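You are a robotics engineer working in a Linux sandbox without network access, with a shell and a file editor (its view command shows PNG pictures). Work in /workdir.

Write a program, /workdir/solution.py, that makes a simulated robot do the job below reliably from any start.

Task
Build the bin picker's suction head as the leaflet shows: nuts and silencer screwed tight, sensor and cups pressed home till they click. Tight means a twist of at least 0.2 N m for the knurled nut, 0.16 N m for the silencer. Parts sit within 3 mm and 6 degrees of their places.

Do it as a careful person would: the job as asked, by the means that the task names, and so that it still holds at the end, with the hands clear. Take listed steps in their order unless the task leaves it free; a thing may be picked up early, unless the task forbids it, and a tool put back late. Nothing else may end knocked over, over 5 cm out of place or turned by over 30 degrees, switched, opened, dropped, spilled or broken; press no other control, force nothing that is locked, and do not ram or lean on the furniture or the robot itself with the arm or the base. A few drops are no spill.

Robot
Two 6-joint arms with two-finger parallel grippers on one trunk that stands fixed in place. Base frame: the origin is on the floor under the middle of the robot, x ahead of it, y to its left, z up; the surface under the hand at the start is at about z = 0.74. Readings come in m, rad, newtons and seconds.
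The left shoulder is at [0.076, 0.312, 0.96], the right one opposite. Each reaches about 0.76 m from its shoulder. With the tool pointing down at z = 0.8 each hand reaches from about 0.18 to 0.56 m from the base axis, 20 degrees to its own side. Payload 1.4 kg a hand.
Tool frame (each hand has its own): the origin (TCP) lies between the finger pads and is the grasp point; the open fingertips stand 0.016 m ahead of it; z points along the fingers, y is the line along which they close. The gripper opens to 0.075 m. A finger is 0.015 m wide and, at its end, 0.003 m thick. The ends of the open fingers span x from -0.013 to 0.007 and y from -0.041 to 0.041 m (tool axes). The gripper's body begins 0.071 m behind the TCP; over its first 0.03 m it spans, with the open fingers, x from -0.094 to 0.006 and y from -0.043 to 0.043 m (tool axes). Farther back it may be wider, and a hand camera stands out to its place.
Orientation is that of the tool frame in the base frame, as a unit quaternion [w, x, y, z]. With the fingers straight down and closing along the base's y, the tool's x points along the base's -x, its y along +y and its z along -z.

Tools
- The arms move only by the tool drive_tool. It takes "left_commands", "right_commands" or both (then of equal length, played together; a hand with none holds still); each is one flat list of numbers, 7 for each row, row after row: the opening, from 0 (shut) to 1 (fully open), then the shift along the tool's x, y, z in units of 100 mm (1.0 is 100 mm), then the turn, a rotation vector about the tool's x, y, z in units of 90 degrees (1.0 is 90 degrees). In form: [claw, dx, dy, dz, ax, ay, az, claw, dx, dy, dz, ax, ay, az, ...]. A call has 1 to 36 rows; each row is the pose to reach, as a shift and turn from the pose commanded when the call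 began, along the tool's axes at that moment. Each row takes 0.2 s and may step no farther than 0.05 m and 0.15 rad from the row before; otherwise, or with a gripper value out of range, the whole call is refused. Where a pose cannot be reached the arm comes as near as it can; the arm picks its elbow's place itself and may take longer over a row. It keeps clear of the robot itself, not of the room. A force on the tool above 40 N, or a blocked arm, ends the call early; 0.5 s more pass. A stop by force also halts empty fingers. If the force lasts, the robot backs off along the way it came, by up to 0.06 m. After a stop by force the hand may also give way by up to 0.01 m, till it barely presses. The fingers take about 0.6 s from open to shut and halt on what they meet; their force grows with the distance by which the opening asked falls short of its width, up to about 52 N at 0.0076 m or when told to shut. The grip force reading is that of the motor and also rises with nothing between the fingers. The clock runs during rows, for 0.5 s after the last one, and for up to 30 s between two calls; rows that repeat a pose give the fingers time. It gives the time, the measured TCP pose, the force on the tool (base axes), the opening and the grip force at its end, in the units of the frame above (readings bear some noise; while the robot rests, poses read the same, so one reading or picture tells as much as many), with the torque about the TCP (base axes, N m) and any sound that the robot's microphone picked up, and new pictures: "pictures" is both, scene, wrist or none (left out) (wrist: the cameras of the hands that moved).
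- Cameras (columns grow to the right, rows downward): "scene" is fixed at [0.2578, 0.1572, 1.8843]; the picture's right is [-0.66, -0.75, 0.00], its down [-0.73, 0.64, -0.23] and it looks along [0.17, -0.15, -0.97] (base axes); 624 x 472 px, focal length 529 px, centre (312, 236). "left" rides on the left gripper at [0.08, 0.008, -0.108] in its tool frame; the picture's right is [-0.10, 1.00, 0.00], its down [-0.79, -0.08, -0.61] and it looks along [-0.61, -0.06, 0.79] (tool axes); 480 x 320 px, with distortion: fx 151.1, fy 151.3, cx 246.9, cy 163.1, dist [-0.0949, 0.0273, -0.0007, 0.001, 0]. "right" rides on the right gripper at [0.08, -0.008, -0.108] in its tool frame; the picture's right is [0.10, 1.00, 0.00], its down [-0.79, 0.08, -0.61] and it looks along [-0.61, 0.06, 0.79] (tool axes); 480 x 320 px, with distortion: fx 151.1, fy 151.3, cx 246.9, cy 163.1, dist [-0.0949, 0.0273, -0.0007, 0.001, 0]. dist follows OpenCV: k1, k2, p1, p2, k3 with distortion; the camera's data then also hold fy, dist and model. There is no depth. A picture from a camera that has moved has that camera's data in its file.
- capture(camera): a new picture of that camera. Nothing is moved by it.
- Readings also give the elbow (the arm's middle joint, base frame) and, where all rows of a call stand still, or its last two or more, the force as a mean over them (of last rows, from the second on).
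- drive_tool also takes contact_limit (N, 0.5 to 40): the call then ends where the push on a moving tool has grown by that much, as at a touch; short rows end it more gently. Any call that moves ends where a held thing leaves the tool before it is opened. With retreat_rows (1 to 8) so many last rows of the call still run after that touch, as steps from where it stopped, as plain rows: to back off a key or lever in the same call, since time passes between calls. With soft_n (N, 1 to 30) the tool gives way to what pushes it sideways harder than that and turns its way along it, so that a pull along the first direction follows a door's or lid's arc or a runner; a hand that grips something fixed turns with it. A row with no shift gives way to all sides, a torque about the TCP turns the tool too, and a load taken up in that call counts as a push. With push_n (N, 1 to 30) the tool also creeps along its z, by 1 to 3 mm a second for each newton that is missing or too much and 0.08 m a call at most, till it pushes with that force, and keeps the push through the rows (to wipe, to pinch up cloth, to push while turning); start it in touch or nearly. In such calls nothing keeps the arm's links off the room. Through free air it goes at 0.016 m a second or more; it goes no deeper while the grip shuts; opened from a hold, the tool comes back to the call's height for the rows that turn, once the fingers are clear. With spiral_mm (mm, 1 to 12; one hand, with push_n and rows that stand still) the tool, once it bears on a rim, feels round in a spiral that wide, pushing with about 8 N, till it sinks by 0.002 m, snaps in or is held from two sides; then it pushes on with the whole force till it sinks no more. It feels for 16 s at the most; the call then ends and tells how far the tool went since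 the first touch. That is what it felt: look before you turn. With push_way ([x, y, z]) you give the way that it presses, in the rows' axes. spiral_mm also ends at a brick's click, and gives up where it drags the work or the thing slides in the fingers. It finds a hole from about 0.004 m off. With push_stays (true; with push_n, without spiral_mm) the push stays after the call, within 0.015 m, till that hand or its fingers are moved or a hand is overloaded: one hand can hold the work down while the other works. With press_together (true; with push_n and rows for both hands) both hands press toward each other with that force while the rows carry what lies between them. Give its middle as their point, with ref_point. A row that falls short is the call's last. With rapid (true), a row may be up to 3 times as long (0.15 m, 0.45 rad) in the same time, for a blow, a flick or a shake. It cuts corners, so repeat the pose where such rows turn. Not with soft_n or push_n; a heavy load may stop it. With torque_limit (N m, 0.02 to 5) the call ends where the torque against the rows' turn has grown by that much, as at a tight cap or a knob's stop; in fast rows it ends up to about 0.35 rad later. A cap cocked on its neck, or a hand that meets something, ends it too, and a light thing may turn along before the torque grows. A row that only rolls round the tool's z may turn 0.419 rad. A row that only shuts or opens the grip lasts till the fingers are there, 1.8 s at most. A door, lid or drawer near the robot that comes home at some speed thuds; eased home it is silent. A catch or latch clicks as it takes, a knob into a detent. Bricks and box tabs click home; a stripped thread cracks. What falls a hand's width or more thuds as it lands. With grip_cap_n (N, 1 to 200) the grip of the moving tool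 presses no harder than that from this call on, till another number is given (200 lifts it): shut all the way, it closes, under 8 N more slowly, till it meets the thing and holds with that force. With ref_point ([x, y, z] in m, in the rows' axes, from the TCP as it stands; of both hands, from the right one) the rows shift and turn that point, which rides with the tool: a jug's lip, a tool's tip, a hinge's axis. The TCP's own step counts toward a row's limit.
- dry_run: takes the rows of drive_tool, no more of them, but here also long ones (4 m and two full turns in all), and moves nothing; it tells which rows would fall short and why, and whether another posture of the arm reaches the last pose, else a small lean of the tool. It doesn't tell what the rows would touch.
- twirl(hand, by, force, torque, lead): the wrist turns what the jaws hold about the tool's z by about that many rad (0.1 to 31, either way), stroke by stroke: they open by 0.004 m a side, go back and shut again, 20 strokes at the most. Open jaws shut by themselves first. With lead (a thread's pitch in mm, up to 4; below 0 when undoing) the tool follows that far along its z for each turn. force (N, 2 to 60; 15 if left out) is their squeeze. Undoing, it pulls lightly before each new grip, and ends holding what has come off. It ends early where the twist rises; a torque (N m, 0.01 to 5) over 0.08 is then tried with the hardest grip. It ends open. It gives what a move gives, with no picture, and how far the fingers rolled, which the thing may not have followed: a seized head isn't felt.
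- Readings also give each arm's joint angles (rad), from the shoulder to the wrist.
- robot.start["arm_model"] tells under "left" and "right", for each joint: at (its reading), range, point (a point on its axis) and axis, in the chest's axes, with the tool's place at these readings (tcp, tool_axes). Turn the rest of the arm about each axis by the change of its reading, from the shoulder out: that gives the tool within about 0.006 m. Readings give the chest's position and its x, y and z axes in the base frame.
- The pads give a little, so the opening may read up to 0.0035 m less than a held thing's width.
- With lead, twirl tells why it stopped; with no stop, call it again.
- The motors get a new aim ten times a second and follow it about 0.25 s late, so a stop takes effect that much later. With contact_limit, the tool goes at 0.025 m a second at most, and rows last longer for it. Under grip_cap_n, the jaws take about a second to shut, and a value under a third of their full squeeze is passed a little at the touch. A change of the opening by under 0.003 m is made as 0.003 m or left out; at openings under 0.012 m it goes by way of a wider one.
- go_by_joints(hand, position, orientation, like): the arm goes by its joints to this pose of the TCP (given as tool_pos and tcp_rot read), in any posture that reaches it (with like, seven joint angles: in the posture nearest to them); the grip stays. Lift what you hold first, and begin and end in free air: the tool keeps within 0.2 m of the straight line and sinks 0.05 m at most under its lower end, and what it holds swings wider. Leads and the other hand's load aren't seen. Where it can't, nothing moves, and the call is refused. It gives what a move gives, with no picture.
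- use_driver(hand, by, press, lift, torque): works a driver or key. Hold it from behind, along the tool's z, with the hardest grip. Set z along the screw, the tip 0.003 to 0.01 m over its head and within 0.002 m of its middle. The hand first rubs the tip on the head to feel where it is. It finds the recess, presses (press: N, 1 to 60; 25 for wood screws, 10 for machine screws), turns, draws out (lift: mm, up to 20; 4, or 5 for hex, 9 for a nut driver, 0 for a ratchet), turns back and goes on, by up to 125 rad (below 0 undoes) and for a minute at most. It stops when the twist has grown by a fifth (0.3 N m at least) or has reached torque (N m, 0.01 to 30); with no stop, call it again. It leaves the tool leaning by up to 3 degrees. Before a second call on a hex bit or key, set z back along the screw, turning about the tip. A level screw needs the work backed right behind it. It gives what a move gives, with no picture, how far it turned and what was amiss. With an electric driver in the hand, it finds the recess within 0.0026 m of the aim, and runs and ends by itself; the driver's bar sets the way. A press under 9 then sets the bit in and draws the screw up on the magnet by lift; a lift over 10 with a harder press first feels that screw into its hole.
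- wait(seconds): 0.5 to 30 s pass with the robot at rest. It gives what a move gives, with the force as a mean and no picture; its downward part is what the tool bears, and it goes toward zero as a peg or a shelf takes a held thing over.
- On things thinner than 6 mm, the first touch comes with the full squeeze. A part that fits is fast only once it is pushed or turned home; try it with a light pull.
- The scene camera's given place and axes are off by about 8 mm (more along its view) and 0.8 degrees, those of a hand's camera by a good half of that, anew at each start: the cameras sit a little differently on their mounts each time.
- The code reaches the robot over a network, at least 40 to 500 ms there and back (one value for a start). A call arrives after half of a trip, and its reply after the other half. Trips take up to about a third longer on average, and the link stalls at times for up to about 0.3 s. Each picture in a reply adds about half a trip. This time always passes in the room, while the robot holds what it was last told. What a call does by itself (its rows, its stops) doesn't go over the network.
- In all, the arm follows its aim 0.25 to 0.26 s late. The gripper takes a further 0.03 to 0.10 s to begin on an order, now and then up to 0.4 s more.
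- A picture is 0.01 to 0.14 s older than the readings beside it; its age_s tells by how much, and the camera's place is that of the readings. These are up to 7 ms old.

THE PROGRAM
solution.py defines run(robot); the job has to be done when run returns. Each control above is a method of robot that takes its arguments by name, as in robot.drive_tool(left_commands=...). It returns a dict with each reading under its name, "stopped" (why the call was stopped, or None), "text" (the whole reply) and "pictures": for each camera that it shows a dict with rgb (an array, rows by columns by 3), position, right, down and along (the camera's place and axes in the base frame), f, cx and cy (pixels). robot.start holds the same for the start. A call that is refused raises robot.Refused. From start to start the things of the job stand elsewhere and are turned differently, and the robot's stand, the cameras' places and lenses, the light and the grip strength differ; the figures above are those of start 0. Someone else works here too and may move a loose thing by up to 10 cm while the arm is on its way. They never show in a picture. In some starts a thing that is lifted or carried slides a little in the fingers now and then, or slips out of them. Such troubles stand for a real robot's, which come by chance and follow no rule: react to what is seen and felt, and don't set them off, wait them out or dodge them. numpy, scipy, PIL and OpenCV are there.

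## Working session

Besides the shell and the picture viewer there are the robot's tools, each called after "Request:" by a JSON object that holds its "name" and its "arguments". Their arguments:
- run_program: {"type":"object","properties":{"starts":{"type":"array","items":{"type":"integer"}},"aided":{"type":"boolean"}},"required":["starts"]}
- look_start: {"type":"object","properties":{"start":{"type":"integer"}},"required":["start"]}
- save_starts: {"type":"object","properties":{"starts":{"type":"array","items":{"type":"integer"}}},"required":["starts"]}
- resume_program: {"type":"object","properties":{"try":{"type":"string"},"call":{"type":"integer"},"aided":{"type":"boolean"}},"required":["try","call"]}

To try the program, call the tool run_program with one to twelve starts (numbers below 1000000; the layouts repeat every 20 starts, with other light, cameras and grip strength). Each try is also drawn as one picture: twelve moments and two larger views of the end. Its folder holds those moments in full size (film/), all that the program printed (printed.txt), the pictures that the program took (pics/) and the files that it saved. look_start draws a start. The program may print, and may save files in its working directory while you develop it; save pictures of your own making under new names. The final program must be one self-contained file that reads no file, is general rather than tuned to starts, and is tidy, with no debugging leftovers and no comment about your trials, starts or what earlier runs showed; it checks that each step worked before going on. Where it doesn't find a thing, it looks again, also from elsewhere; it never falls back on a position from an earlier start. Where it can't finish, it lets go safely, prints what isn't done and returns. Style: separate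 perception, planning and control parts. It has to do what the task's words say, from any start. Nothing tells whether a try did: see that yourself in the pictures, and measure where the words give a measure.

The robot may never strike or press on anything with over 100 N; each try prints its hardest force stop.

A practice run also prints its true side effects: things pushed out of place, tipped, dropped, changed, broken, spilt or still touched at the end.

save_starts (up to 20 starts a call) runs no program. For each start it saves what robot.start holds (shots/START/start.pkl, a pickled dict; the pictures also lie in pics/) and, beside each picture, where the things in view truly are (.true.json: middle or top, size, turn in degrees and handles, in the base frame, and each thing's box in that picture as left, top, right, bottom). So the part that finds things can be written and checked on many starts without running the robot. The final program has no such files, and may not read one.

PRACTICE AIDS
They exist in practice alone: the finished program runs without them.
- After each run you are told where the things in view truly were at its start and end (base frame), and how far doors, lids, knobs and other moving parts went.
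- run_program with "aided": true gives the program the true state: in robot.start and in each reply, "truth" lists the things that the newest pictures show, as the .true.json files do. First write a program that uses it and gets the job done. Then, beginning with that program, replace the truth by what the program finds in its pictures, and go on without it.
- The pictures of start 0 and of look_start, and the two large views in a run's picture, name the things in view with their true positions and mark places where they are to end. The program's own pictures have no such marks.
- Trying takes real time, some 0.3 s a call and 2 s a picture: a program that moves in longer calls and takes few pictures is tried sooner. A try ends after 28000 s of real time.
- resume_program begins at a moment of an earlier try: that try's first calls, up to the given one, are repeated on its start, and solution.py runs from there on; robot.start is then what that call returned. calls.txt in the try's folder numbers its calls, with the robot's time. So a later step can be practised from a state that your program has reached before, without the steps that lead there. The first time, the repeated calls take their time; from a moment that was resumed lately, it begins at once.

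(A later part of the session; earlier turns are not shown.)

```bash
cd /workdir && ls . src dev runs && cat build.py && cat src/a_geometry.py src/b_models.py
```

```text
.:
build.py
crop.py
dev
kin.py
mont.py
pics
runs
sc.py
sheet.py
shots
solution.py
src
src_v1
start0
tr.py
v

dev:
F.pkl
S0.pkl
S1.pkl
S1b.pkl
S2.pkl
an2.py
an3.py
an4.py
ba.py
ba2.py
base0.py
core.py
devlib.py
fing.py
fing2.py
fit0.py
geo.py
kcal.py
kcal2.py
model0.py
p1.py
replay.py
s1.py
s2.py
s3.py
s4.py
s5.py
s6.py
s7.py
s8.py
t1.py
t2.py
t3.py
t4.py
t5.py
t6.py
t7.py
truth0.pkl
truth1.pkl
truth10.pkl
truth11.pkl
truth12.pkl
truth13.pkl
truth14.pkl
truth15.pkl
truth16.pkl
truth17.pkl
truth18.pkl
truth19.pkl
truth2.pkl
truth3.pkl
truth4.pkl
truth5.pkl
truth6.pkl
truth7.pkl
truth8.pkl
truth9.pkl
x1.py
x10.py
x11.py
x12.py
x13.py
x2.py
x3.py
x4.py
x5.py
x6.py
x7.py
x8.py
x9.py

runs:
002_start1
003_start10
004_start15
005_start10
006_start10
006_start3
007_start10
008_start10
009_start10
010_start10
011_start10
012_start10
013_start10
014_start10
015_start10
016_start0
016_start1
016_start2
016_start3
016_start4
016_start5
016_start6
016_start7
016_start8
016_start9
017_start16
017_start18
017_start3
017_start5
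017_start7
017_start9

src:
a_geometry.py
b_models.py
c_tracking.py
d_bench.py
e_planning.py
f_control.py
g_job.py
import sys,glob,os
os.chdir('/workdir')
parts=[open(f).read() for f in sorted(glob.glob('src/[a-z]_*.py'))]
core=''.join(parts).rstrip('\n')+'\n'
open('dev/core.py','w').write(core)
tail=''.join('\n\n'+open(f'dev/{t}.py').read() for t in sys.argv[1:])
open('solution.py','w').write(core+tail)
compile(core+tail,'solution.py','exec');print(len(core.splitlines()),'lines',sys.argv[1:])
"""Builds the bin picker's suction head with two arms, guided by their wrist cameras.

Lengths are in millimetres, angles in radians unless named otherwise, poses are 4 x 4 matrices
in the robot's base frame.
"""
import cv2
import numpy as np
from scipy.spatial import ConvexHull
from scipy.spatial.transform import Rotation

DEG = np.pi / 180
UP = np.array([0.0, 0.0, 1.0])
TABLE = 740.0


class Trouble(Exception):
    """A step did not work."""


class Lost(Trouble):
    """A thing is no longer at the place where it was believed to be."""

    def __init__(self, message, place):
        super().__init__(message)
        self.place = place


# ======================================================================================
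# Geometry
# ======================================================================================

def rot(vector):
    return cv2.Rodrigues(np.asarray(vector, float))[0]


def rotvec(matrix):
    return Rotation.from_matrix(matrix).as_rotvec()


def pose(place=(0, 0, 0), axes=np.eye(3)):
    T = np.eye(4)
    T[:3, :3], T[:3, 3] = axes, place
    return T


def inverse(T):
    return pose(-T[:3, :3].T @ T[:3, 3], T[:3, :3].T)


def carry(T, points):
    return np.asarray(points, float) @ T[:3, :3].T + T[:3, 3]


def shifted(T, shift):
    return pose(T[:3, 3] + shift, T[:3, :3])


def twisted(T, twist, pivot=None):
    """T turned by twist[3:] about the pivot (its own origin by default), then shifted by twist[:3]."""
    pivot = T[:3, 3] if pivot is None else pivot
    R = rot(twist[3:])
    return pose(pivot + R @ (T[:3, 3] - pivot) + twist[:3], R @ T[:3, :3])


def turned(T, angle, pivot):
    """T turned about the vertical through the pivot."""
    return twisted(T, np.r_[0, 0, 0, 0, 0, angle], pivot)


def difference(A, B):
    """The twist that takes B to A."""
    return np.r_[A[:3, 3] - B[:3, 3], rotvec(A[:3, :3] @ B[:3, :3].T)]


def norm(vector):
    return float(np.linalg.norm(vector))


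def wrap(angle):
    return (angle + np.pi) % (2 * np.pi) - np.pi


def yaw_of(T):
    return np.arctan2(-T[0, 1], T[1, 1])


def tilt_of(T):
    return np.arccos(np.clip(T[2, 2], -1, 1))


def tool_axes(heading, lean):
    """Fingers down, leaning forward along the heading, with the jaws closing level."""
    return rot(UP * heading) @ rot([0, -lean, 0]) @ np.diag([-1.0, 1.0, -1.0])


def between(A, B, step, turn):
    """Poses along the straight way from A (left out) to B."""
    twist = difference(B, A)
    n = int(max(1, np.ceil(norm(twist[:3]) / step), np.ceil(norm(twist[3:]) / turn)))
    return [twisted(A, twist * k / n) for k in range(1, n + 1)]


# ======================================================================================
# Shapes of the things. A shape has bounding planes (if it is solid) and yields edges as seen
# from an eye: points, their tangents, outward directions, a tint and whether each one shows.
# A tint is the mix of red, green and blue that is higher inside the edge than outside it.
# ======================================================================================

TINTS = dict(blue=(-1, 0, 1), red=(1, -1.4, 0), white=(0, 0, 1), green=(-1, 1, 0), yellow=(0, 1, -1),
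             dark=(-1, 0, 0), brass=(0.4, -0.2, -1), hole=(-0.3, -0.5, -0.7), bright=(0.3, 0.4, 0.4),
             grey=(-1, 0, 1), rim=(1, -0.4, 0), pale=(0, 1, 0))


def circle(n):
    angle = (np.arange(n) + 0.5) * 2 * np.pi / n
    outward = np.c_[np.cos(angle), np.sin(angle), np.zeros(n)]
    return outward, np.cross(UP, outward)


def segment(a, b, outward, tint, n, shows=True):
    way = b - a
    return (a + np.outer((np.arange(n) + 0.5) / n, way), np.tile(way / norm(way), (n, 1)),
            np.tile(outward, (n, 1)), tint, np.full(n, shows))


class Block:
    def __init__(self, low, high, tint=None, crease=None, foot=True):
        self.low, self.high = np.array(low, float), np.array(high, float)
        self.tint, self.crease, self.foot = tint, crease, foot
        self.planes = np.r_[np.c_[np.eye(3), -self.high], np.c_[-np.eye(3), self.low]]
        self.top = self.high[2]

    def edges(self, eye):
        found, axes = [], np.eye(3)
        for a in range(3 if self.tint else 0):
            b, c = (a + 1) % 3, (a + 2) % 3
            length = self.high[a] - self.low[a]
            for sb, sc in ((-1, -1), (-1, 1), (1, -1), (1, 1)):
                start = self.low.copy()
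                start[b] = self.high[b] if sb > 0 else self.low[b]
                start[c] = self.high[c] if sc > 0 else self.low[c]
                faces = int((eye[b] - start[b]) * sb > 0) + int((eye[c] - start[c]) * sc > 0)
                upper = a != 2 and start[2] == self.top
                outward, n = sb * axes[b] + sc * axes[c], int(np.clip(length / 6, 2, 44))
                if faces == 1 and (upper or self.foot):
                    found.append(segment(start, start + length * axes[a], outward, self.tint, n))
                elif faces == 2 and upper and self.crease:
                    found.append(segment(start, start + length * axes[a], outward * [1, 1, -1], self.crease, n))
        return found


class Round:
    """An upright cylinder or cone."""

    def __init__(self, y, z0, z1, r0, r1=None, tint=None, foot=False, cap=True, n=20):
        self.centre = np.array([0.0, y, 0.0])
        self.z0, self.top, self.r0, self.r1 = z0, z1, r0, r0 if r1 is None else r1
        self.tint, self.foot, self.cap = tint, foot, cap
        self.slope = (self.r0 - self.r1) / (z1 - z0)
        self.outward, self.tangent = circle(n)
        around = circle(16)[0][:, :2]
        sides = np.c_[around, np.full(16, self.slope), -around[:, 1] * y - 0.99 * r0 - self.slope * z0]
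        self.planes = np.r_[sides / np.hypot(1, self.slope), [[0, 0, 1, -z1], [0, 0, -1, z0]]]

    def edges(self, eye):
        if not self.tint:
            return []
        eye, found = eye - self.centre, []
        for z, r, up, wanted in ((self.top, self.r1, 1, self.cap), (self.z0, self.r0, -1, self.foot)):
            if wanted:
                rim = self.outward * r + UP * z
                facing = ((eye - rim) * (self.outward + self.slope * UP)).sum(1) > 0
                found.append((rim + self.centre, self.tangent, self.outward + up * UP, self.tint,
                              facing != ((eye[2] - z) * up > 0)))
        graze = (self.r0 - self.slope * (eye[2] - self.z0)) / max(np.hypot(eye[0], eye[1]), 1e-6)
        for side in (-1, 1) if abs(graze) < 1 else ():
            angle = np.arctan2(eye[1], eye[0]) + side * np.arccos(graze)
            out = np.array([np.cos(angle), np.sin(angle), 0])
            found.append(segment(self.centre + out * self.r0 + UP * self.z0, self.centre + out * self.r1 + UP * self.top,
                                 out, self.tint, int(np.clip((self.top - self.z0) / 2.5, 2, 8))))
        return found


class Ring:
    """A level circle on a face (tint inside, or outside if inward) or round a wall (tint away from wall's sign)."""
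    planes = None

    def __init__(self, y, z, r, tint, inward=False, wall=0, n=20):
        self.outward, self.tangent = circle(n)
        self.points = self.outward * r + [0, y, z]
        self.tint, self.inward, self.wall = tint, inward, wall

    def edges(self, eye):
        sight = eye - self.points
        if self.wall:
            facing = (sight * self.outward).sum(1) > 0.25 * np.linalg.norm(sight[:, :2], axis=1)
            return [(self.points, self.tangent, np.tile(UP * self.wall, (len(sight), 1)), self.tint, facing)]
        return [(self.points, self.tangent, -self.outward if self.inward else self.outward, self.tint, sight[:, 2] > 0)]


class Line:
    planes = None

    def __init__(self, a, b, outward, tint, n):
        self.edge = segment(np.array(a, float), np.array(b, float), outward, tint, n)

    def edges(self, eye):
        return [self.edge]


class Hull:
    def __init__(self, points):
        self.planes = np.unique(np.round(ConvexHull(np.array(points, float)).equations, 6), axis=0)

    def edges(self, eye):
        return []


# Every model has its origin at the middle of its foot and its long side along y.
DECK = 64.0
POCKETS = (-60, -20, 20, 60)
STUDS = (-104, 104)
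STUD_TOP = DECK + 30
PORT, PORT_TOP = 160, DECK + 7.6
SOCKET = -160
RACK_SLOTS = (-105, -63, -21, 21, 63, 105)

MODELS = {
    'manifold': [Block((-26.6, -181.7, 34.4), (26.6, 181.7, DECK), 'blue'),
                 *[Ring(y, DECK, 9.3, 'hole') for y in POCKETS], Ring(SOCKET, DECK, 9.1, 'hole'),
                 *[Round(y, DECK, STUD_TOP, 4) for y in STUDS],
                 Round(PORT, DECK, PORT_TOP, 10.7, tint='brass'), Ring(PORT, PORT_TOP, 6.7, 'dark'),
                 Block((-55, -81, 0), (55, 81, 5)), Round(0, 5, 34.4, 30), Block((-8, 181, 40), (8, 206, 57))],
    'rack': [Block((-25.7, -127.6, 0), (25.7, 127.6, 4), 'dark'),
             Block((-15.1, -120, 4), (15.1, 120, 11.9), 'dark', 'bright', foot=False)],
    'tray': [Block((-25.9, -115.1, 0), (25.9, 115.1, 5.1), 'dark')],
    'gasket': [Block((-28, -120, 0), (28, 120, 4), 'red'), *[Ring(y, 4, 10.3, 'rim', True, n=28) for y in POCKETS],
               *[Ring(y, 4, 4.5, 'rim', True, n=16) for y in STUDS]],
    'plate': [Block((-27.9, -120.2, 0), (27.9, 120.2, 16.2), 'white'), *[Ring(y, 16.2, 4.4, 'hole', n=12) for y in STUDS],
              *[Round(y, 19.2, 30, 4, tint='brass', n=8) for y in POCKETS],
              *[Round(y, 16.2, 19.2, 6, tint='brass', foot=True, n=12) for y in POCKETS]],
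    'filter': [Round(0, 0, 3.6, 8.6, tint='hole', foot=True, cap=False), Ring(0, 3.6, 8.6, 'bright', wall=-1),
               Round(0, 3.6, 22.3, 8.8, tint='pale', cap=False), Ring(0, 22.3, 8.6, 'bright', wall=1),
               Round(0, 22.3, 26, 8.8, 7.8, tint='hole')],
    'nozzle': [Round(0, 0, 40, 6.4, tint='brass', n=12), Ring(0, 40.5, 2.8, 'dark', n=10)],
    'sensor': [Round(0, 0, 37, 8.8), Round(0, 37, 44.3, 8.7, tint='yellow'), Ring(0, 37, 8.7, 'yellow', wall=-1),
               Ring(0, 44.4, 5.3, 'yellow', True, n=12)],
    'nut': [Round(0, 0, 4, 9), Round(0, 4, 15.3, 13.8, tint='grey', n=14), Ring(0, 15, 13.3, 'bright', wall=-1),
            Ring(0, 16.4, 8.9, 'brass'), Ring(0, 16.1, 4.2, 'dark', n=10)],
    'silencer': [Round(0, 0, 33, 15.7, tint='hole', foot=True), Round(0, 33, 35.5, 15.7, 14.3, tint='hole'),
                 Ring(0, 36, 10.9, 'rim')],
    'large cup': [Round(0, 0, 11, 8.8, tint='green', foot=True, cap=False), Round(0, 13, 33, 16),
                  Round(0, 33, 34, 18, tint='green', n=28)],
    'small cup': [Round(0, 0, 11, 8.8, tint='yellow', foot=True, cap=False), Round(0, 13, 33, 12),
                  Round(0, 33, 34, 13.6, tint='yellow', n=28)],
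}


HALF_LENGTHS = {'manifold': 200, 'rack': 128, 'tray': 115, 'gasket': 120, 'plate': 120}
FIXTURES = ('manifold', 'rack', 'tray')


class Thing:
    def __init__(self, kind, T, shapes=None):
        self.kind, self.T = kind, T
        self.shapes = MODELS[kind] if shapes is None else shapes
        self.rest = T           # where it was last taken from
        self.fitted = False     # it sits on the manifold

    @property
    def place(self):
        return self.T[:3, 3]

    @property
    def long(self):
        return self.kind in HALF_LENGTHS

    @property
    def height(self):
        return max(shape.top for shape in self.shapes if shape.planes is not None)


# The gripper in its tool frame. A finger's sections: z, back edge's x, thickness.
FINGER = ((16, -5, 3), (-4, -19, 5.6), (-16, -27, 8.4), (-30, -37, 15), (-46, -55, 21), (-66, -92, 23))
FINGER_FRONT = 7.0


def gripper_solids(width, margin=1.5):
    solids = [Block((-96, -47, -200), (8, 47, -60))]
    for side in (-1, 1):
        for sections in (FINGER[:3], FINGER[2:5], FINGER[4:]):
            solids.append(Hull([(x, side * (width / 2 + y), z + margin * (z > 0)) for z, back, thick in sections
                                for x in (back - margin, FINGER_FRONT + margin) for y in (-margin / 2, thick + margin)]))
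    return solids


def finger_outline(width):
    """The fingers' edges as their own camera sees them."""
    lines = []
    for side in (-1, 1):
        outer = [(FINGER_FRONT, side * (width / 2 + y), z)
                 for y, z in ((2.52, 14), (3.95, 6), (5.61, -4), (8.37, -16), (14.73, -30))]
        inner = [(x, side * width / 2, z) for x, z in ((-4.58, 14.5), (-14.29, 4), (-24.66, -12), (-35.82, -30))]
        lines += [Line(a, b, (0, side, 0), 'dark', 5) for a, b in zip(outer, outer[1:])]
        lines += [Line(a, b, (0, -side, 0), 'dark', 5) for a, b in zip(inner, inner[1:])]
        lines.append(Line((6, side * (width / 2 + 0.5), 16), (6, side * (width / 2 + 2), 16), UP, 'dark', 2))
    return lines


def gripper_points(width):
    """Points all over the fingers, the gripper's body and the camera, for clearance checks."""
    z, back, thick = np.array(FINGER[::-1], float).T
    points = []
    for level in (16, 13, 10, 6, 2, -3, -9, -16, -24, -33, -44, -55, -66):
        for x in np.linspace(np.interp(level, z, back), FINGER_FRONT, 4 if level > 0 else 7):
            points += [(x, side * (width / 2 + y), level) for side in (-1, 1) for y in (0, np.interp(level, z, thick))]
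    points += [(x, y, level) for x in np.linspace(-94, 8, 8) for y in np.linspace(-45, 45, 7) for level in (-66, -100)]
    points += [(x, y, level) for x in (30, 50, 65, 80, 96) for y in (-24, -8, 8, 24) for level in (-96 - 10 * (x < 60), -125)]
    return np.array(points, float)
```

```bash
cd /workdir && cat src/c_tracking.py src/d_bench.py
```

```text
# ======================================================================================
# Perception: fitting the models' edges to the pictures
# ======================================================================================

def picture_pose(picture):
    axes = np.array([picture['right'], picture['down'], picture['along']]).T
    return pose(np.array(picture['position']) * 1000, Rotation.from_matrix(axes).as_matrix())


class View:
    """A picture and the pose of its camera; doubt is how far that may be off, as a twist about the pivot."""

    def __init__(self, picture, T, doubt=(0,) * 6, pivot=None, gain=1.0, riders=()):
        self.picture = picture
        self.image = picture['rgb'].astype(np.float32) * np.float32(gain)
        self.T, self.expected, self.doubt = T, T, np.array(doubt, float)
        self.pivot = T[:3, 3] if pivot is None else pivot
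        self.riders = list(riders)      # solids that move with the camera: (shapes, pose in its frame)
        self.reading = None             # what the arm read as the picture was taken

    @property
    def eye(self):
        return self.T[:3, 3]

    def project(self, points, T=None):
        """Pixels of the points, and which of them lie in the picture."""
        T, lens = self.T if T is None else T, self.picture
        local = (points - T[:3, 3]) @ T[:3, :3]
        x, y = local[:, :2].T / np.maximum(local[:, 2], 0.1)
        r = np.minimum(x * x + y * y, 9)
        k1, k2, p1, p2, k3 = lens.get('dist', np.zeros(5))
        radial = 1 + r * (k1 + r * (k2 + r * k3))
        u = (x * radial + 2 * p1 * x * y + p2 * (r + 2 * x * x)) * lens['f'] + lens['cx']
        v = (y * radial + p1 * (r + 2 * y * y) + 2 * p2 * x * y) * lens.get('fy', lens['f']) + lens['cy']
        rows, columns = self.image.shape[:2]
        return np.c_[u, v], (local[:, 2] > 15) & (r < 4.5) & (u > 3) & (u < columns - 4) & (v > 3) & (v < rows - 4)

    def colours(self, pixels):
        pixels = np.atleast_3d(pixels.T).T.astype(np.float32) if pixels.ndim == 2 else pixels.astype(np.float32)
        return cv2.remap(self.image, pixels[..., 0], pixels[..., 1], cv2.INTER_CUBIC, borderMode=cv2.BORDER_REPLICATE)

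    def hidden(self, points, things):
        """Which points lie behind the things or behind what rides with the camera."""
        behind = np.zeros(len(points), bool)
        length = np.linalg.norm(points - self.eye, axis=1)
        for shapes, T in [(t.shapes, t.T) for t in things] + [(s, self.T @ T) for s, T in self.riders]:
            eye, sight = carry(inverse(T), self.eye), (points - self.eye) @ T[:3, :3]
            for planes in (shape.planes for shape in shapes if shape.planes is not None):
                rate = sight @ planes[:, :3].T
                reach = -(planes[:, :3] @ eye + planes[:, 3] + 0.3) / np.where(np.abs(rate) < 1e-9, 1e-9, rate)
                enter, leave = np.where(rate < 0, reach, 0).max(1), np.where(rate >= 0, reach, 9).min(1)
                behind |= (enter < leave) & (enter < 1 - 1 / length)
        return behind


class Edges:
    """The edge points of some things that a view should show."""

    def __init__(self, view, things, others=()):
        rows = [np.zeros((0, 13))]
        for k, thing in enumerate(things):
            R, eye = thing.T[:3, :3], carry(inverse(thing.T), view.eye)
            for points, tangent, outward, tint, shows in (e for shape in thing.shapes for e in shape.edges(eye)):
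                rows.append(np.c_[carry(thing.T, points), tangent @ R.T, outward @ R.T,
                                  np.tile(np.r_[TINTS[tint], k], (len(points), 1))][shows])
        rows = np.vstack(rows)
        rows = rows[view.project(rows[:, :3])[1]]
        rows = rows[~view.hidden(rows[:, :3], [*things, *others])]
        self.view, self.points, self.tint, self.owner = view, rows[:, :3], rows[:, 9:12], rows[:, 12].astype(int)
        self.pixels = view.project(self.points)[0]
        along = view.project(self.points + 0.1 * rows[:, 3:6])[0] - self.pixels
        out = view.project(self.points + 0.1 * rows[:, 6:9])[0] - self.pixels
        normal = along[:, ::-1] * [1, -1] / (np.linalg.norm(along, axis=1, keepdims=True) + 1e-12)
        self.normal = normal * np.where((normal * out).sum(1) < 0, -1, 1)[:, None]

    def seek(self, reach):
        """How far along each normal the edge lies in the picture (pixels), and how sharp it is there."""
        if not len(self.points):
            return np.zeros(0), np.zeros(0)
        step = 0.25
        s = np.arange(-reach - 1, reach + 1.01, step)
        line = self.pixels[:, None] + s[None, :, None] * self.normal[:, None]
        across = (self.normal[:, ::-1] * [1, -1])[:, None]
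        colours = sum(self.view.colours(line + k * across) for k in (-0.6, 0, 0.6)) / 3
        light = np.minimum(0.35 + colours.mean((1, 2)) / 130, 1)
        profile = (colours * self.tint[:, None]).sum(2) / light[:, None]
        fall, s = (profile[:, :-6] - profile[:, 6:]) / (6 * step), s[3:-3]
        peak = (fall[:, 1:-1] >= fall[:, :-2]) & (fall[:, 1:-1] > fall[:, 2:])
        merit = np.where(peak, fall[:, 1:-1], 0) * np.exp(-0.5 * (s[1:-1] / reach) ** 2)
        i, j = np.arange(len(fall)), merit.argmax(1) + 1
        a, b, c = fall[i, j - 1], fall[i, j], fall[i, j + 1]
        return s[j] + step * np.clip(0.5 * (a - c) / np.minimum(a - 2 * b + c, -1e-6), -1, 1), b * (merit.max(1) > 0)

    def gradient(self):
        """Pixels along each normal per millimetre that the point moves."""
        return np.stack([((self.view.project(self.points + 0.1 * axis)[0] - self.pixels) * self.normal).sum(1) / 0.1
                         for axis in np.eye(3)], axis=1)

    def contrast(self, pixels, blur=1.0):
        """Mean evidence (0 to 1) for the edges lying at each of several sets of pixels."""
        step = self.view.colours(pixels - blur * self.normal) - self.view.colours(pixels + blur * self.normal)
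        return np.clip((step * self.tint).sum(2) / 40, -0.3, 1).mean(1)


def fit(views, things, doubts, reaches=(5, 3, 2, 1.5), others=(), hinge=(0, 0, 0), steady=False):
    """Moves the cameras, and the things that have a doubt, till the edges match the pictures.

    Things turn about the hinge in their own frame. Returns, for each thing, how many of its edge points were matched and how many should show.
    """
    movers = list(views) + [thing for thing in things if thing in doubts]
    doubt = np.concatenate([view.doubt * (not steady) for view in views] + [doubts[thing] for thing in movers[len(views):]])
    starts = [view.expected for view in views] + [thing.T for thing in movers[len(views):]]
    anchors = [carry(inverse(view.expected), view.pivot) for view in views] + [hinge] * (len(movers) - len(views))
    free = doubt > 0
    for reach in reaches:
        pivots = [carry(mover.T, anchor) for mover, anchor in zip(movers, anchors)]
        slopes, offsets, sharpness, owners = [], [], [], []
        for v, view in enumerate(views):
            edges = Edges(view, things, others)
            pull, slope = edges.gradient(), np.zeros((len(edges.points), len(doubt)))
            for m, mover in enumerate(movers):
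                if m == v or m >= len(views):
                    sign = -1.0 if m == v else (edges.owner == things.index(mover))[:, None]
                    slope[:, 6 * m:6 * m + 6] = sign * np.c_[pull, np.cross(edges.points - pivots[m], pull)]
            for store, value in zip((slopes, offsets, sharpness, owners), (slope, *edges.seek(reach), edges.owner)):
                store.append(value)
        slope, offset, sharp, owner = (np.concatenate(x) for x in (slopes, offsets, sharpness, owners))
        slope = slope[:, free] * doubt[free]
        gone = np.concatenate([np.r_[pivot - carry(start, anchor), difference(mover.T, start)[3:]]
                               for mover, start, anchor, pivot in zip(movers, starts, anchors, pivots)])[free] / doubt[free]
        change, noise = np.zeros(free.sum()), max(0.6, reach / 3)
        for _ in range(8):
            weight = np.clip((sharp - 4) / 14, 0, 1) / noise ** 2 / (1 + ((slope @ change - offset) / (0.6 * noise)) ** 2)
            change = np.linalg.solve((slope.T * weight) @ slope + np.eye(len(change)), (slope.T * weight) @ offset - gone)
        twists = np.zeros(len(doubt))
        twists[free] = change * doubt[free]
        for mover, twist, pivot in zip(movers, twists.reshape(-1, 6), pivots):
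            mover.T = twisted(mover.T, twist, pivot)
    matched = (sharp > 5) & (np.abs(slope @ change - offset) < 0.8)
    return {thing: (int(matched[owner == k].sum()), int((owner == k).sum())) for k, thing in enumerate(things)}


def share(support, least=10):
    matched, shown = support
    return matched / max(shown, least)


def swing_camera(view, things, span):
    """Turns the camera, by up to span, to where the things' edges match best."""
    for span, n in ((span, 6), (span / 5, 2)):
        edges = Edges(view, things)
        if not len(edges.points):
            return
        steps = np.linspace(-span, span, 2 * n + 1)
        options = [view.T @ pose(axes=rot([a, b, c])) for a in steps for b in steps for c in steps[::2]]
        pixels = np.array([view.project(edges.points, T)[0] for T in options])
        view.T = options[int(np.argmax(edges.contrast(pixels, 1 + 15 * span)))]


def align(view, things, doubts, spans):
    """Fits the view's pose, and the things that have a doubt, from swings of several spans till the edges match.

    Returns the share of all edge points that matched, and each thing's counts.
    """
    before, best = {thing: thing.T for thing in things}, None
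    for span in spans:
        view.T = view.expected
        if span:
            swing_camera(view, things, span)
        support = fit([view], things, doubts, (8, 5, 3, 2, 1.5) if span else (5, 3, 2, 1.5))
        matched, shown = np.sum(list(support.values()), axis=0)
        if best is None or matched > best[0]:
            best = matched, matched / max(shown, 60), support, view.T, {thing: thing.T for thing in things}
        for thing in things:
            thing.T = before[thing]
        if best[1] > 0.7:
            break
    _, quality, support, view.T, found = best
    return quality, support, found


def fit_mount(pictures, mount, width, gain):
    """The camera's pose on the gripper, from where it shows the fingers."""
    fingers = Thing('fingers', pose(), finger_outline(width))
    views = [View(picture, mount, gain=gain) for picture in pictures]
    fit(views, [fingers], {fingers: (8, 8, 8, 0, 0, 0)}, (10, 8, 5, 3, 2, 1.5))
    return inverse(fingers.T) @ mount


# ======================================================================================
# Perception: finding things by their colours
# ======================================================================================

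PALETTE = dict(table=(140, 100, 64), blue=(25, 70, 130), red=(210, 70, 45), white=(200, 190, 175), dark=(45, 43, 40),
               green=(45, 140, 55), yellow=(215, 160, 25))
# A kind's colour, and the width, length and mean height of the patch that it shows in that colour.
PATCHES = {'manifold': ('blue', 54, 363, 62), 'gasket': ('red', 56, 240, 3), 'plate': ('white', 60, 240, 9),
           'rack': ('dark', 54, 255, 5), 'tray': ('dark', 52, 230, 4),
           'large cup': ('green', 36, 36, 28), 'small cup': ('yellow', 28, 28, 28),
           'nut': ('white', 28, 28, 13), 'silencer': ('dark', 36, 36, 20),
           'sensor': ('yellow', 18, 18, 42), 'nozzle': ('yellow', 14, 14, 35), 'filter': ('dark', 20, 20, 20)}


def hue(colours):
    log = np.log(np.maximum(colours, 0) + 14.0)
    return log - 0.6 * log.mean(-1, keepdims=True)


def table_gain(views):
    """The gain on red, green and blue that gives the table its usual colour in these views."""
    points = np.array([(x, y, TABLE) for x in range(300, 650, 10) for y in range(-450, 450, 10)], float)
    colours = []
    for view in views:
        pixels, inside = view.project(points)
        colours.append(view.colours(pixels)[0][inside & ~view.hidden(points, [])])
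    gain = np.array(PALETTE['table']) / np.maximum(np.median(np.vstack(colours), axis=0), 10)
    return np.clip(gain / gain[1], 0.75, 1.3) * np.clip(gain[1], 0.5, 2)


class Chart:
    """The colours in a view, laid out on the table's plane."""
    STEP = 3.0

    def __init__(self, view):
        x, y = np.meshgrid(np.arange(200, 800, self.STEP), np.arange(-660, 660, self.STEP))
        self.eye, self.points = view.eye, np.dstack([x, y, np.full_like(x, TABLE)])
        pixels, inside = view.project(self.points.reshape(-1, 3))
        self.known = (inside & ~view.hidden(self.points.reshape(-1, 3), [])).reshape(x.shape)
        seen = hue(view.colours(pixels.reshape(*x.shape, 2)))
        self.labels = np.argmin([((seen - hue(np.array(colour))) ** 2).sum(2) for colour in PALETTE.values()], axis=0)

    def guesses(self, kind, floor, count):
        """Scores and poses of the patches that look most like such a thing standing at that height."""
        colour, width, length, height = PATCHES[kind]
        scale = (self.eye[2] - TABLE) / (self.eye[2] - floor - height)
        evidence = (((self.labels == list(PALETTE).index(colour)) - 0.5) * self.known).astype(np.float32)
        reach = int((length / 2 + 20) * scale / self.STEP)
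        x, y = np.mgrid[-reach:reach + 1, -reach:reach + 1][::-1] * self.STEP / scale
        yaws, scores = np.arange(-90, 90, 4) * DEG if length > width else [0.0], []
        for yaw in yaws:
            across, along = np.abs(x * np.cos(yaw) + y * np.sin(yaw)), np.abs(y * np.cos(yaw) - x * np.sin(yaw))
            outside = np.maximum(across - width / 2, along - length / 2) if length > width else np.hypot(x, y) - width / 2
            inner, band = outside < 0, (outside > 2) & (outside < 12)
            scores.append(cv2.filter2D(evidence, -1, (inner / inner.sum() - band / band.sum()).astype(np.float32)))
        score, turn, found = np.max(scores, axis=0), np.argmax(scores, axis=0), []
        while len(found) < count and score.max() > 0.12:
            peak = np.unravel_index(score.argmax(), score.shape)
            place = self.eye + (self.points[peak] - self.eye) / scale
            if np.hypot(place[0], abs(place[1]) - 250) < 720:
                found.append((score[peak], pose(np.r_[place[:2], floor], rot(UP * yaws[turn[peak]]))))
            score[np.linalg.norm(self.points - self.points[peak], axis=2) < 0.4 * (width + length) * scale] = 0
        return found


# ======================================================================================
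# Perception: what is known of the bench
# ======================================================================================

# How many of each kind there are and how high over the table they stand, in the order in which they are sought.
KIT = {'manifold': (1, 0), 'gasket': (1, 14), 'plate': (1, 14), 'large cup': (2, 6), 'small cup': (2, 6),
       'rack': (1, 0), 'tray': (1, 0), 'sensor': (1, 4), 'nozzle': (1, 4), 'filter': (4, 4),
       'silencer': (1, 0), 'nut': (2, 0)}
RACKED = ('sensor', 'nozzle', 'filter')


class Bench:
    def __init__(self):
        self.things, self.last_view = [], None

    def all(self, kind):
        return [thing for thing in self.things if thing.kind == kind]

    def one(self, kind):
        return self.all(kind)[0]

    def others(self, thing):
        return [other for other in self.things if other is not thing]

    def around(self, hand, radius=280):
        return [thing for thing in near(self.things, hand.true[:3, 3], radius) if thing is not hand.load]

    def missing(self):
        return [kind for kind, (count, _) in KIT.items() if len(self.all(kind)) < count]

    def fixture_near(self, place):
        return min((thing for thing in self.things if thing.kind in FIXTURES), key=lambda thing: span_to(thing, place))

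    # ---- finding ---------------------------------------------------------------------

    def survey(self, views):
        """Maps the bench afresh from views whose poses are only roughly known. Returns those that could be placed."""
        self.things = []
        if not self.find_manifold(views):
            return []
        placed = [view for view in views if align(view, self.things, {}, (0.1, 0.2, 0))[0] > 0.4]
        for kinds in (('gasket', 'plate'), KIT, KIT):
            self.refine(placed)
            self.seek(placed, kinds)
        return placed

    def find_manifold(self, views):
        guesses = [(score, view, T) for view in views for score, T in Chart(view).guesses('manifold', TABLE, 1) if score > 0.4]
        if not guesses:
            return False
        best = yaw_of(max(guesses, key=lambda guess: guess[0])[2])
        place = np.median([T[:3, 3] for _, _, T in guesses], axis=0)
        yaw = best + np.median([wrap(2 * (yaw_of(T) - best)) / 2 for _, _, T in guesses])
        ways = [Thing('manifold', pose(place, rot(UP * (yaw + turn)))) for turn in (0, np.pi)]
        qualities = [np.mean([align(view, [thing], {}, (0.1, 0.2))[0] for _, view, _ in guesses]) for thing in ways]
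        if max(qualities) > 0.4:
            self.things.append(ways[int(np.argmax(qualities))])
        return bool(self.things)

    def refine(self, views):
        """Fits all cameras and things to all the views at once."""
        if views:
            fit(views, self.things, {thing: (20, 20, 0, 0, 0, 0.1 * thing.long) for thing in self.things}, (3, 2, 1.5, 1.5))

    def seek(self, views, kinds=KIT):
        """Adds the missing things that the views show."""
        kinds = [kind for kind in self.missing() if kind in kinds]
        charts = [Chart(view) for view in views if kinds]
        for kind in kinds:
            count, floor = KIT[kind]
            if kind in RACKED:
                guesses = [rack.T @ pose((0, y, floor)) for rack in self.all('rack') for y in RACK_SLOTS]
            else:
                guesses = [guess for chart in charts for guess in chart.guesses(kind, TABLE + floor, 3 * count)]
                guesses = [T for _, T in sorted(guesses, key=lambda guess: -guess[0])]
            for thing in self.confirm(kind, guesses, views):
                if len(self.all(kind)) < count and self.has_room(thing):
                    self.things.append(thing)

    def has_room(self, thing):
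        half = HALF_LENGTHS.get(thing.kind, 0)
        inside = [(0, y, z) for y in np.arange(-half, half + 1, 8) for z in (10 if thing.kind in RACKED else 2, thing.height - 1)]
        return gaps(carry(thing.T, inside), near(self.things, thing.place, half + 40)).min() > 0.5

    def confirm(self, kind, guesses, views):
        """The things whose edges the views show at or near the guessed poses, the clearest first."""
        found, tried = [], []
        for thing in (Thing(kind, T) for T in guesses):
            doubt, reaches = (((15, 15, 0, 0, 0, 0.05), (8, 5, 3, 2, 1.5)) if thing.long else
                              ((1, 1, 0, 0, 0, 0), (2, 1.5)) if kind in RACKED else ((6, 6, 0, 0, 0, 0), (4, 2.5, 1.5)))
            if self.has_room(thing) and all(norm(thing.place - place) > 5 + 10 * thing.long for place in tried):
                tried.append(thing.place)
                support = fit(views, [thing], {thing: doubt}, reaches, near(self.things, thing.place, 200), steady=True)
                tried.append(thing.place)
                found.append((share(support[thing], 35), thing))
        return [thing for shown, thing in sorted(found, key=lambda pair: -pair[0]) if shown > 0.48]

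    # ---- tracking --------------------------------------------------------------------

    def look(self, hand, loose=None):
        """Finds from its newest picture where the hand is, measured from the nearest fixture.

        The things in loose (with their doubts) are located afresh. Returns how well each thing showed,
        or nothing if the picture is not recognised.
        """
        loose = loose or {}
        anchor = self.fixture_near(next((thing.place for thing in loose), hand.true[:3, 3]))
        things = [thing for thing in self.things if thing is anchor or thing in loose or thing in self.around(hand)]
        doubts = {thing: (2, 2, 0, 0, 0, 0.01 * thing.long) for thing in things
                  if thing is not anchor and not (thing.fitted and anchor.kind == 'manifold')} | loose
        view = hand.view((4, 4, 4, 0.02, 0.02, 0.02))
        quality, support, found = align(view, things, doubts, (0, 0.05, 0.12))
        if quality < 0.35:
            return {}
        hand.seen_at(view)
        self.last_view = view
        for thing in loose:
            if share(support[thing]) > 0.4:
                thing.T = found[thing]
        return {thing: share(counts) for thing, counts in support.items()}

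    def inspect_load(self, hand, doubt, reaches=(4, 2.5, 1.5)):
        """Finds from its newest picture how the load lies in the fingers. Returns that, and how well it showed.

        The doubt is along the hand's heading, along its jaws and upward.
        """
        frame = inverse(pose(hand.true[:3, 3], rot(UP * yaw_of(hand.true))))
        load, *others = (Thing(thing.kind, frame @ thing.T) for thing in [hand.load, *self.around(hand)])
        view = View(hand.picture, frame @ hand.true @ hand.mount, gain=hand.gain,
                    riders=[(gripper_solids(hand.width), inverse(hand.mount))])
        support = fit([view], [load], {load: doubt}, reaches, others, carry(inverse(hand.grip), PINCH))
        return inverse(frame @ hand.true) @ load.T, share(support[load])
```

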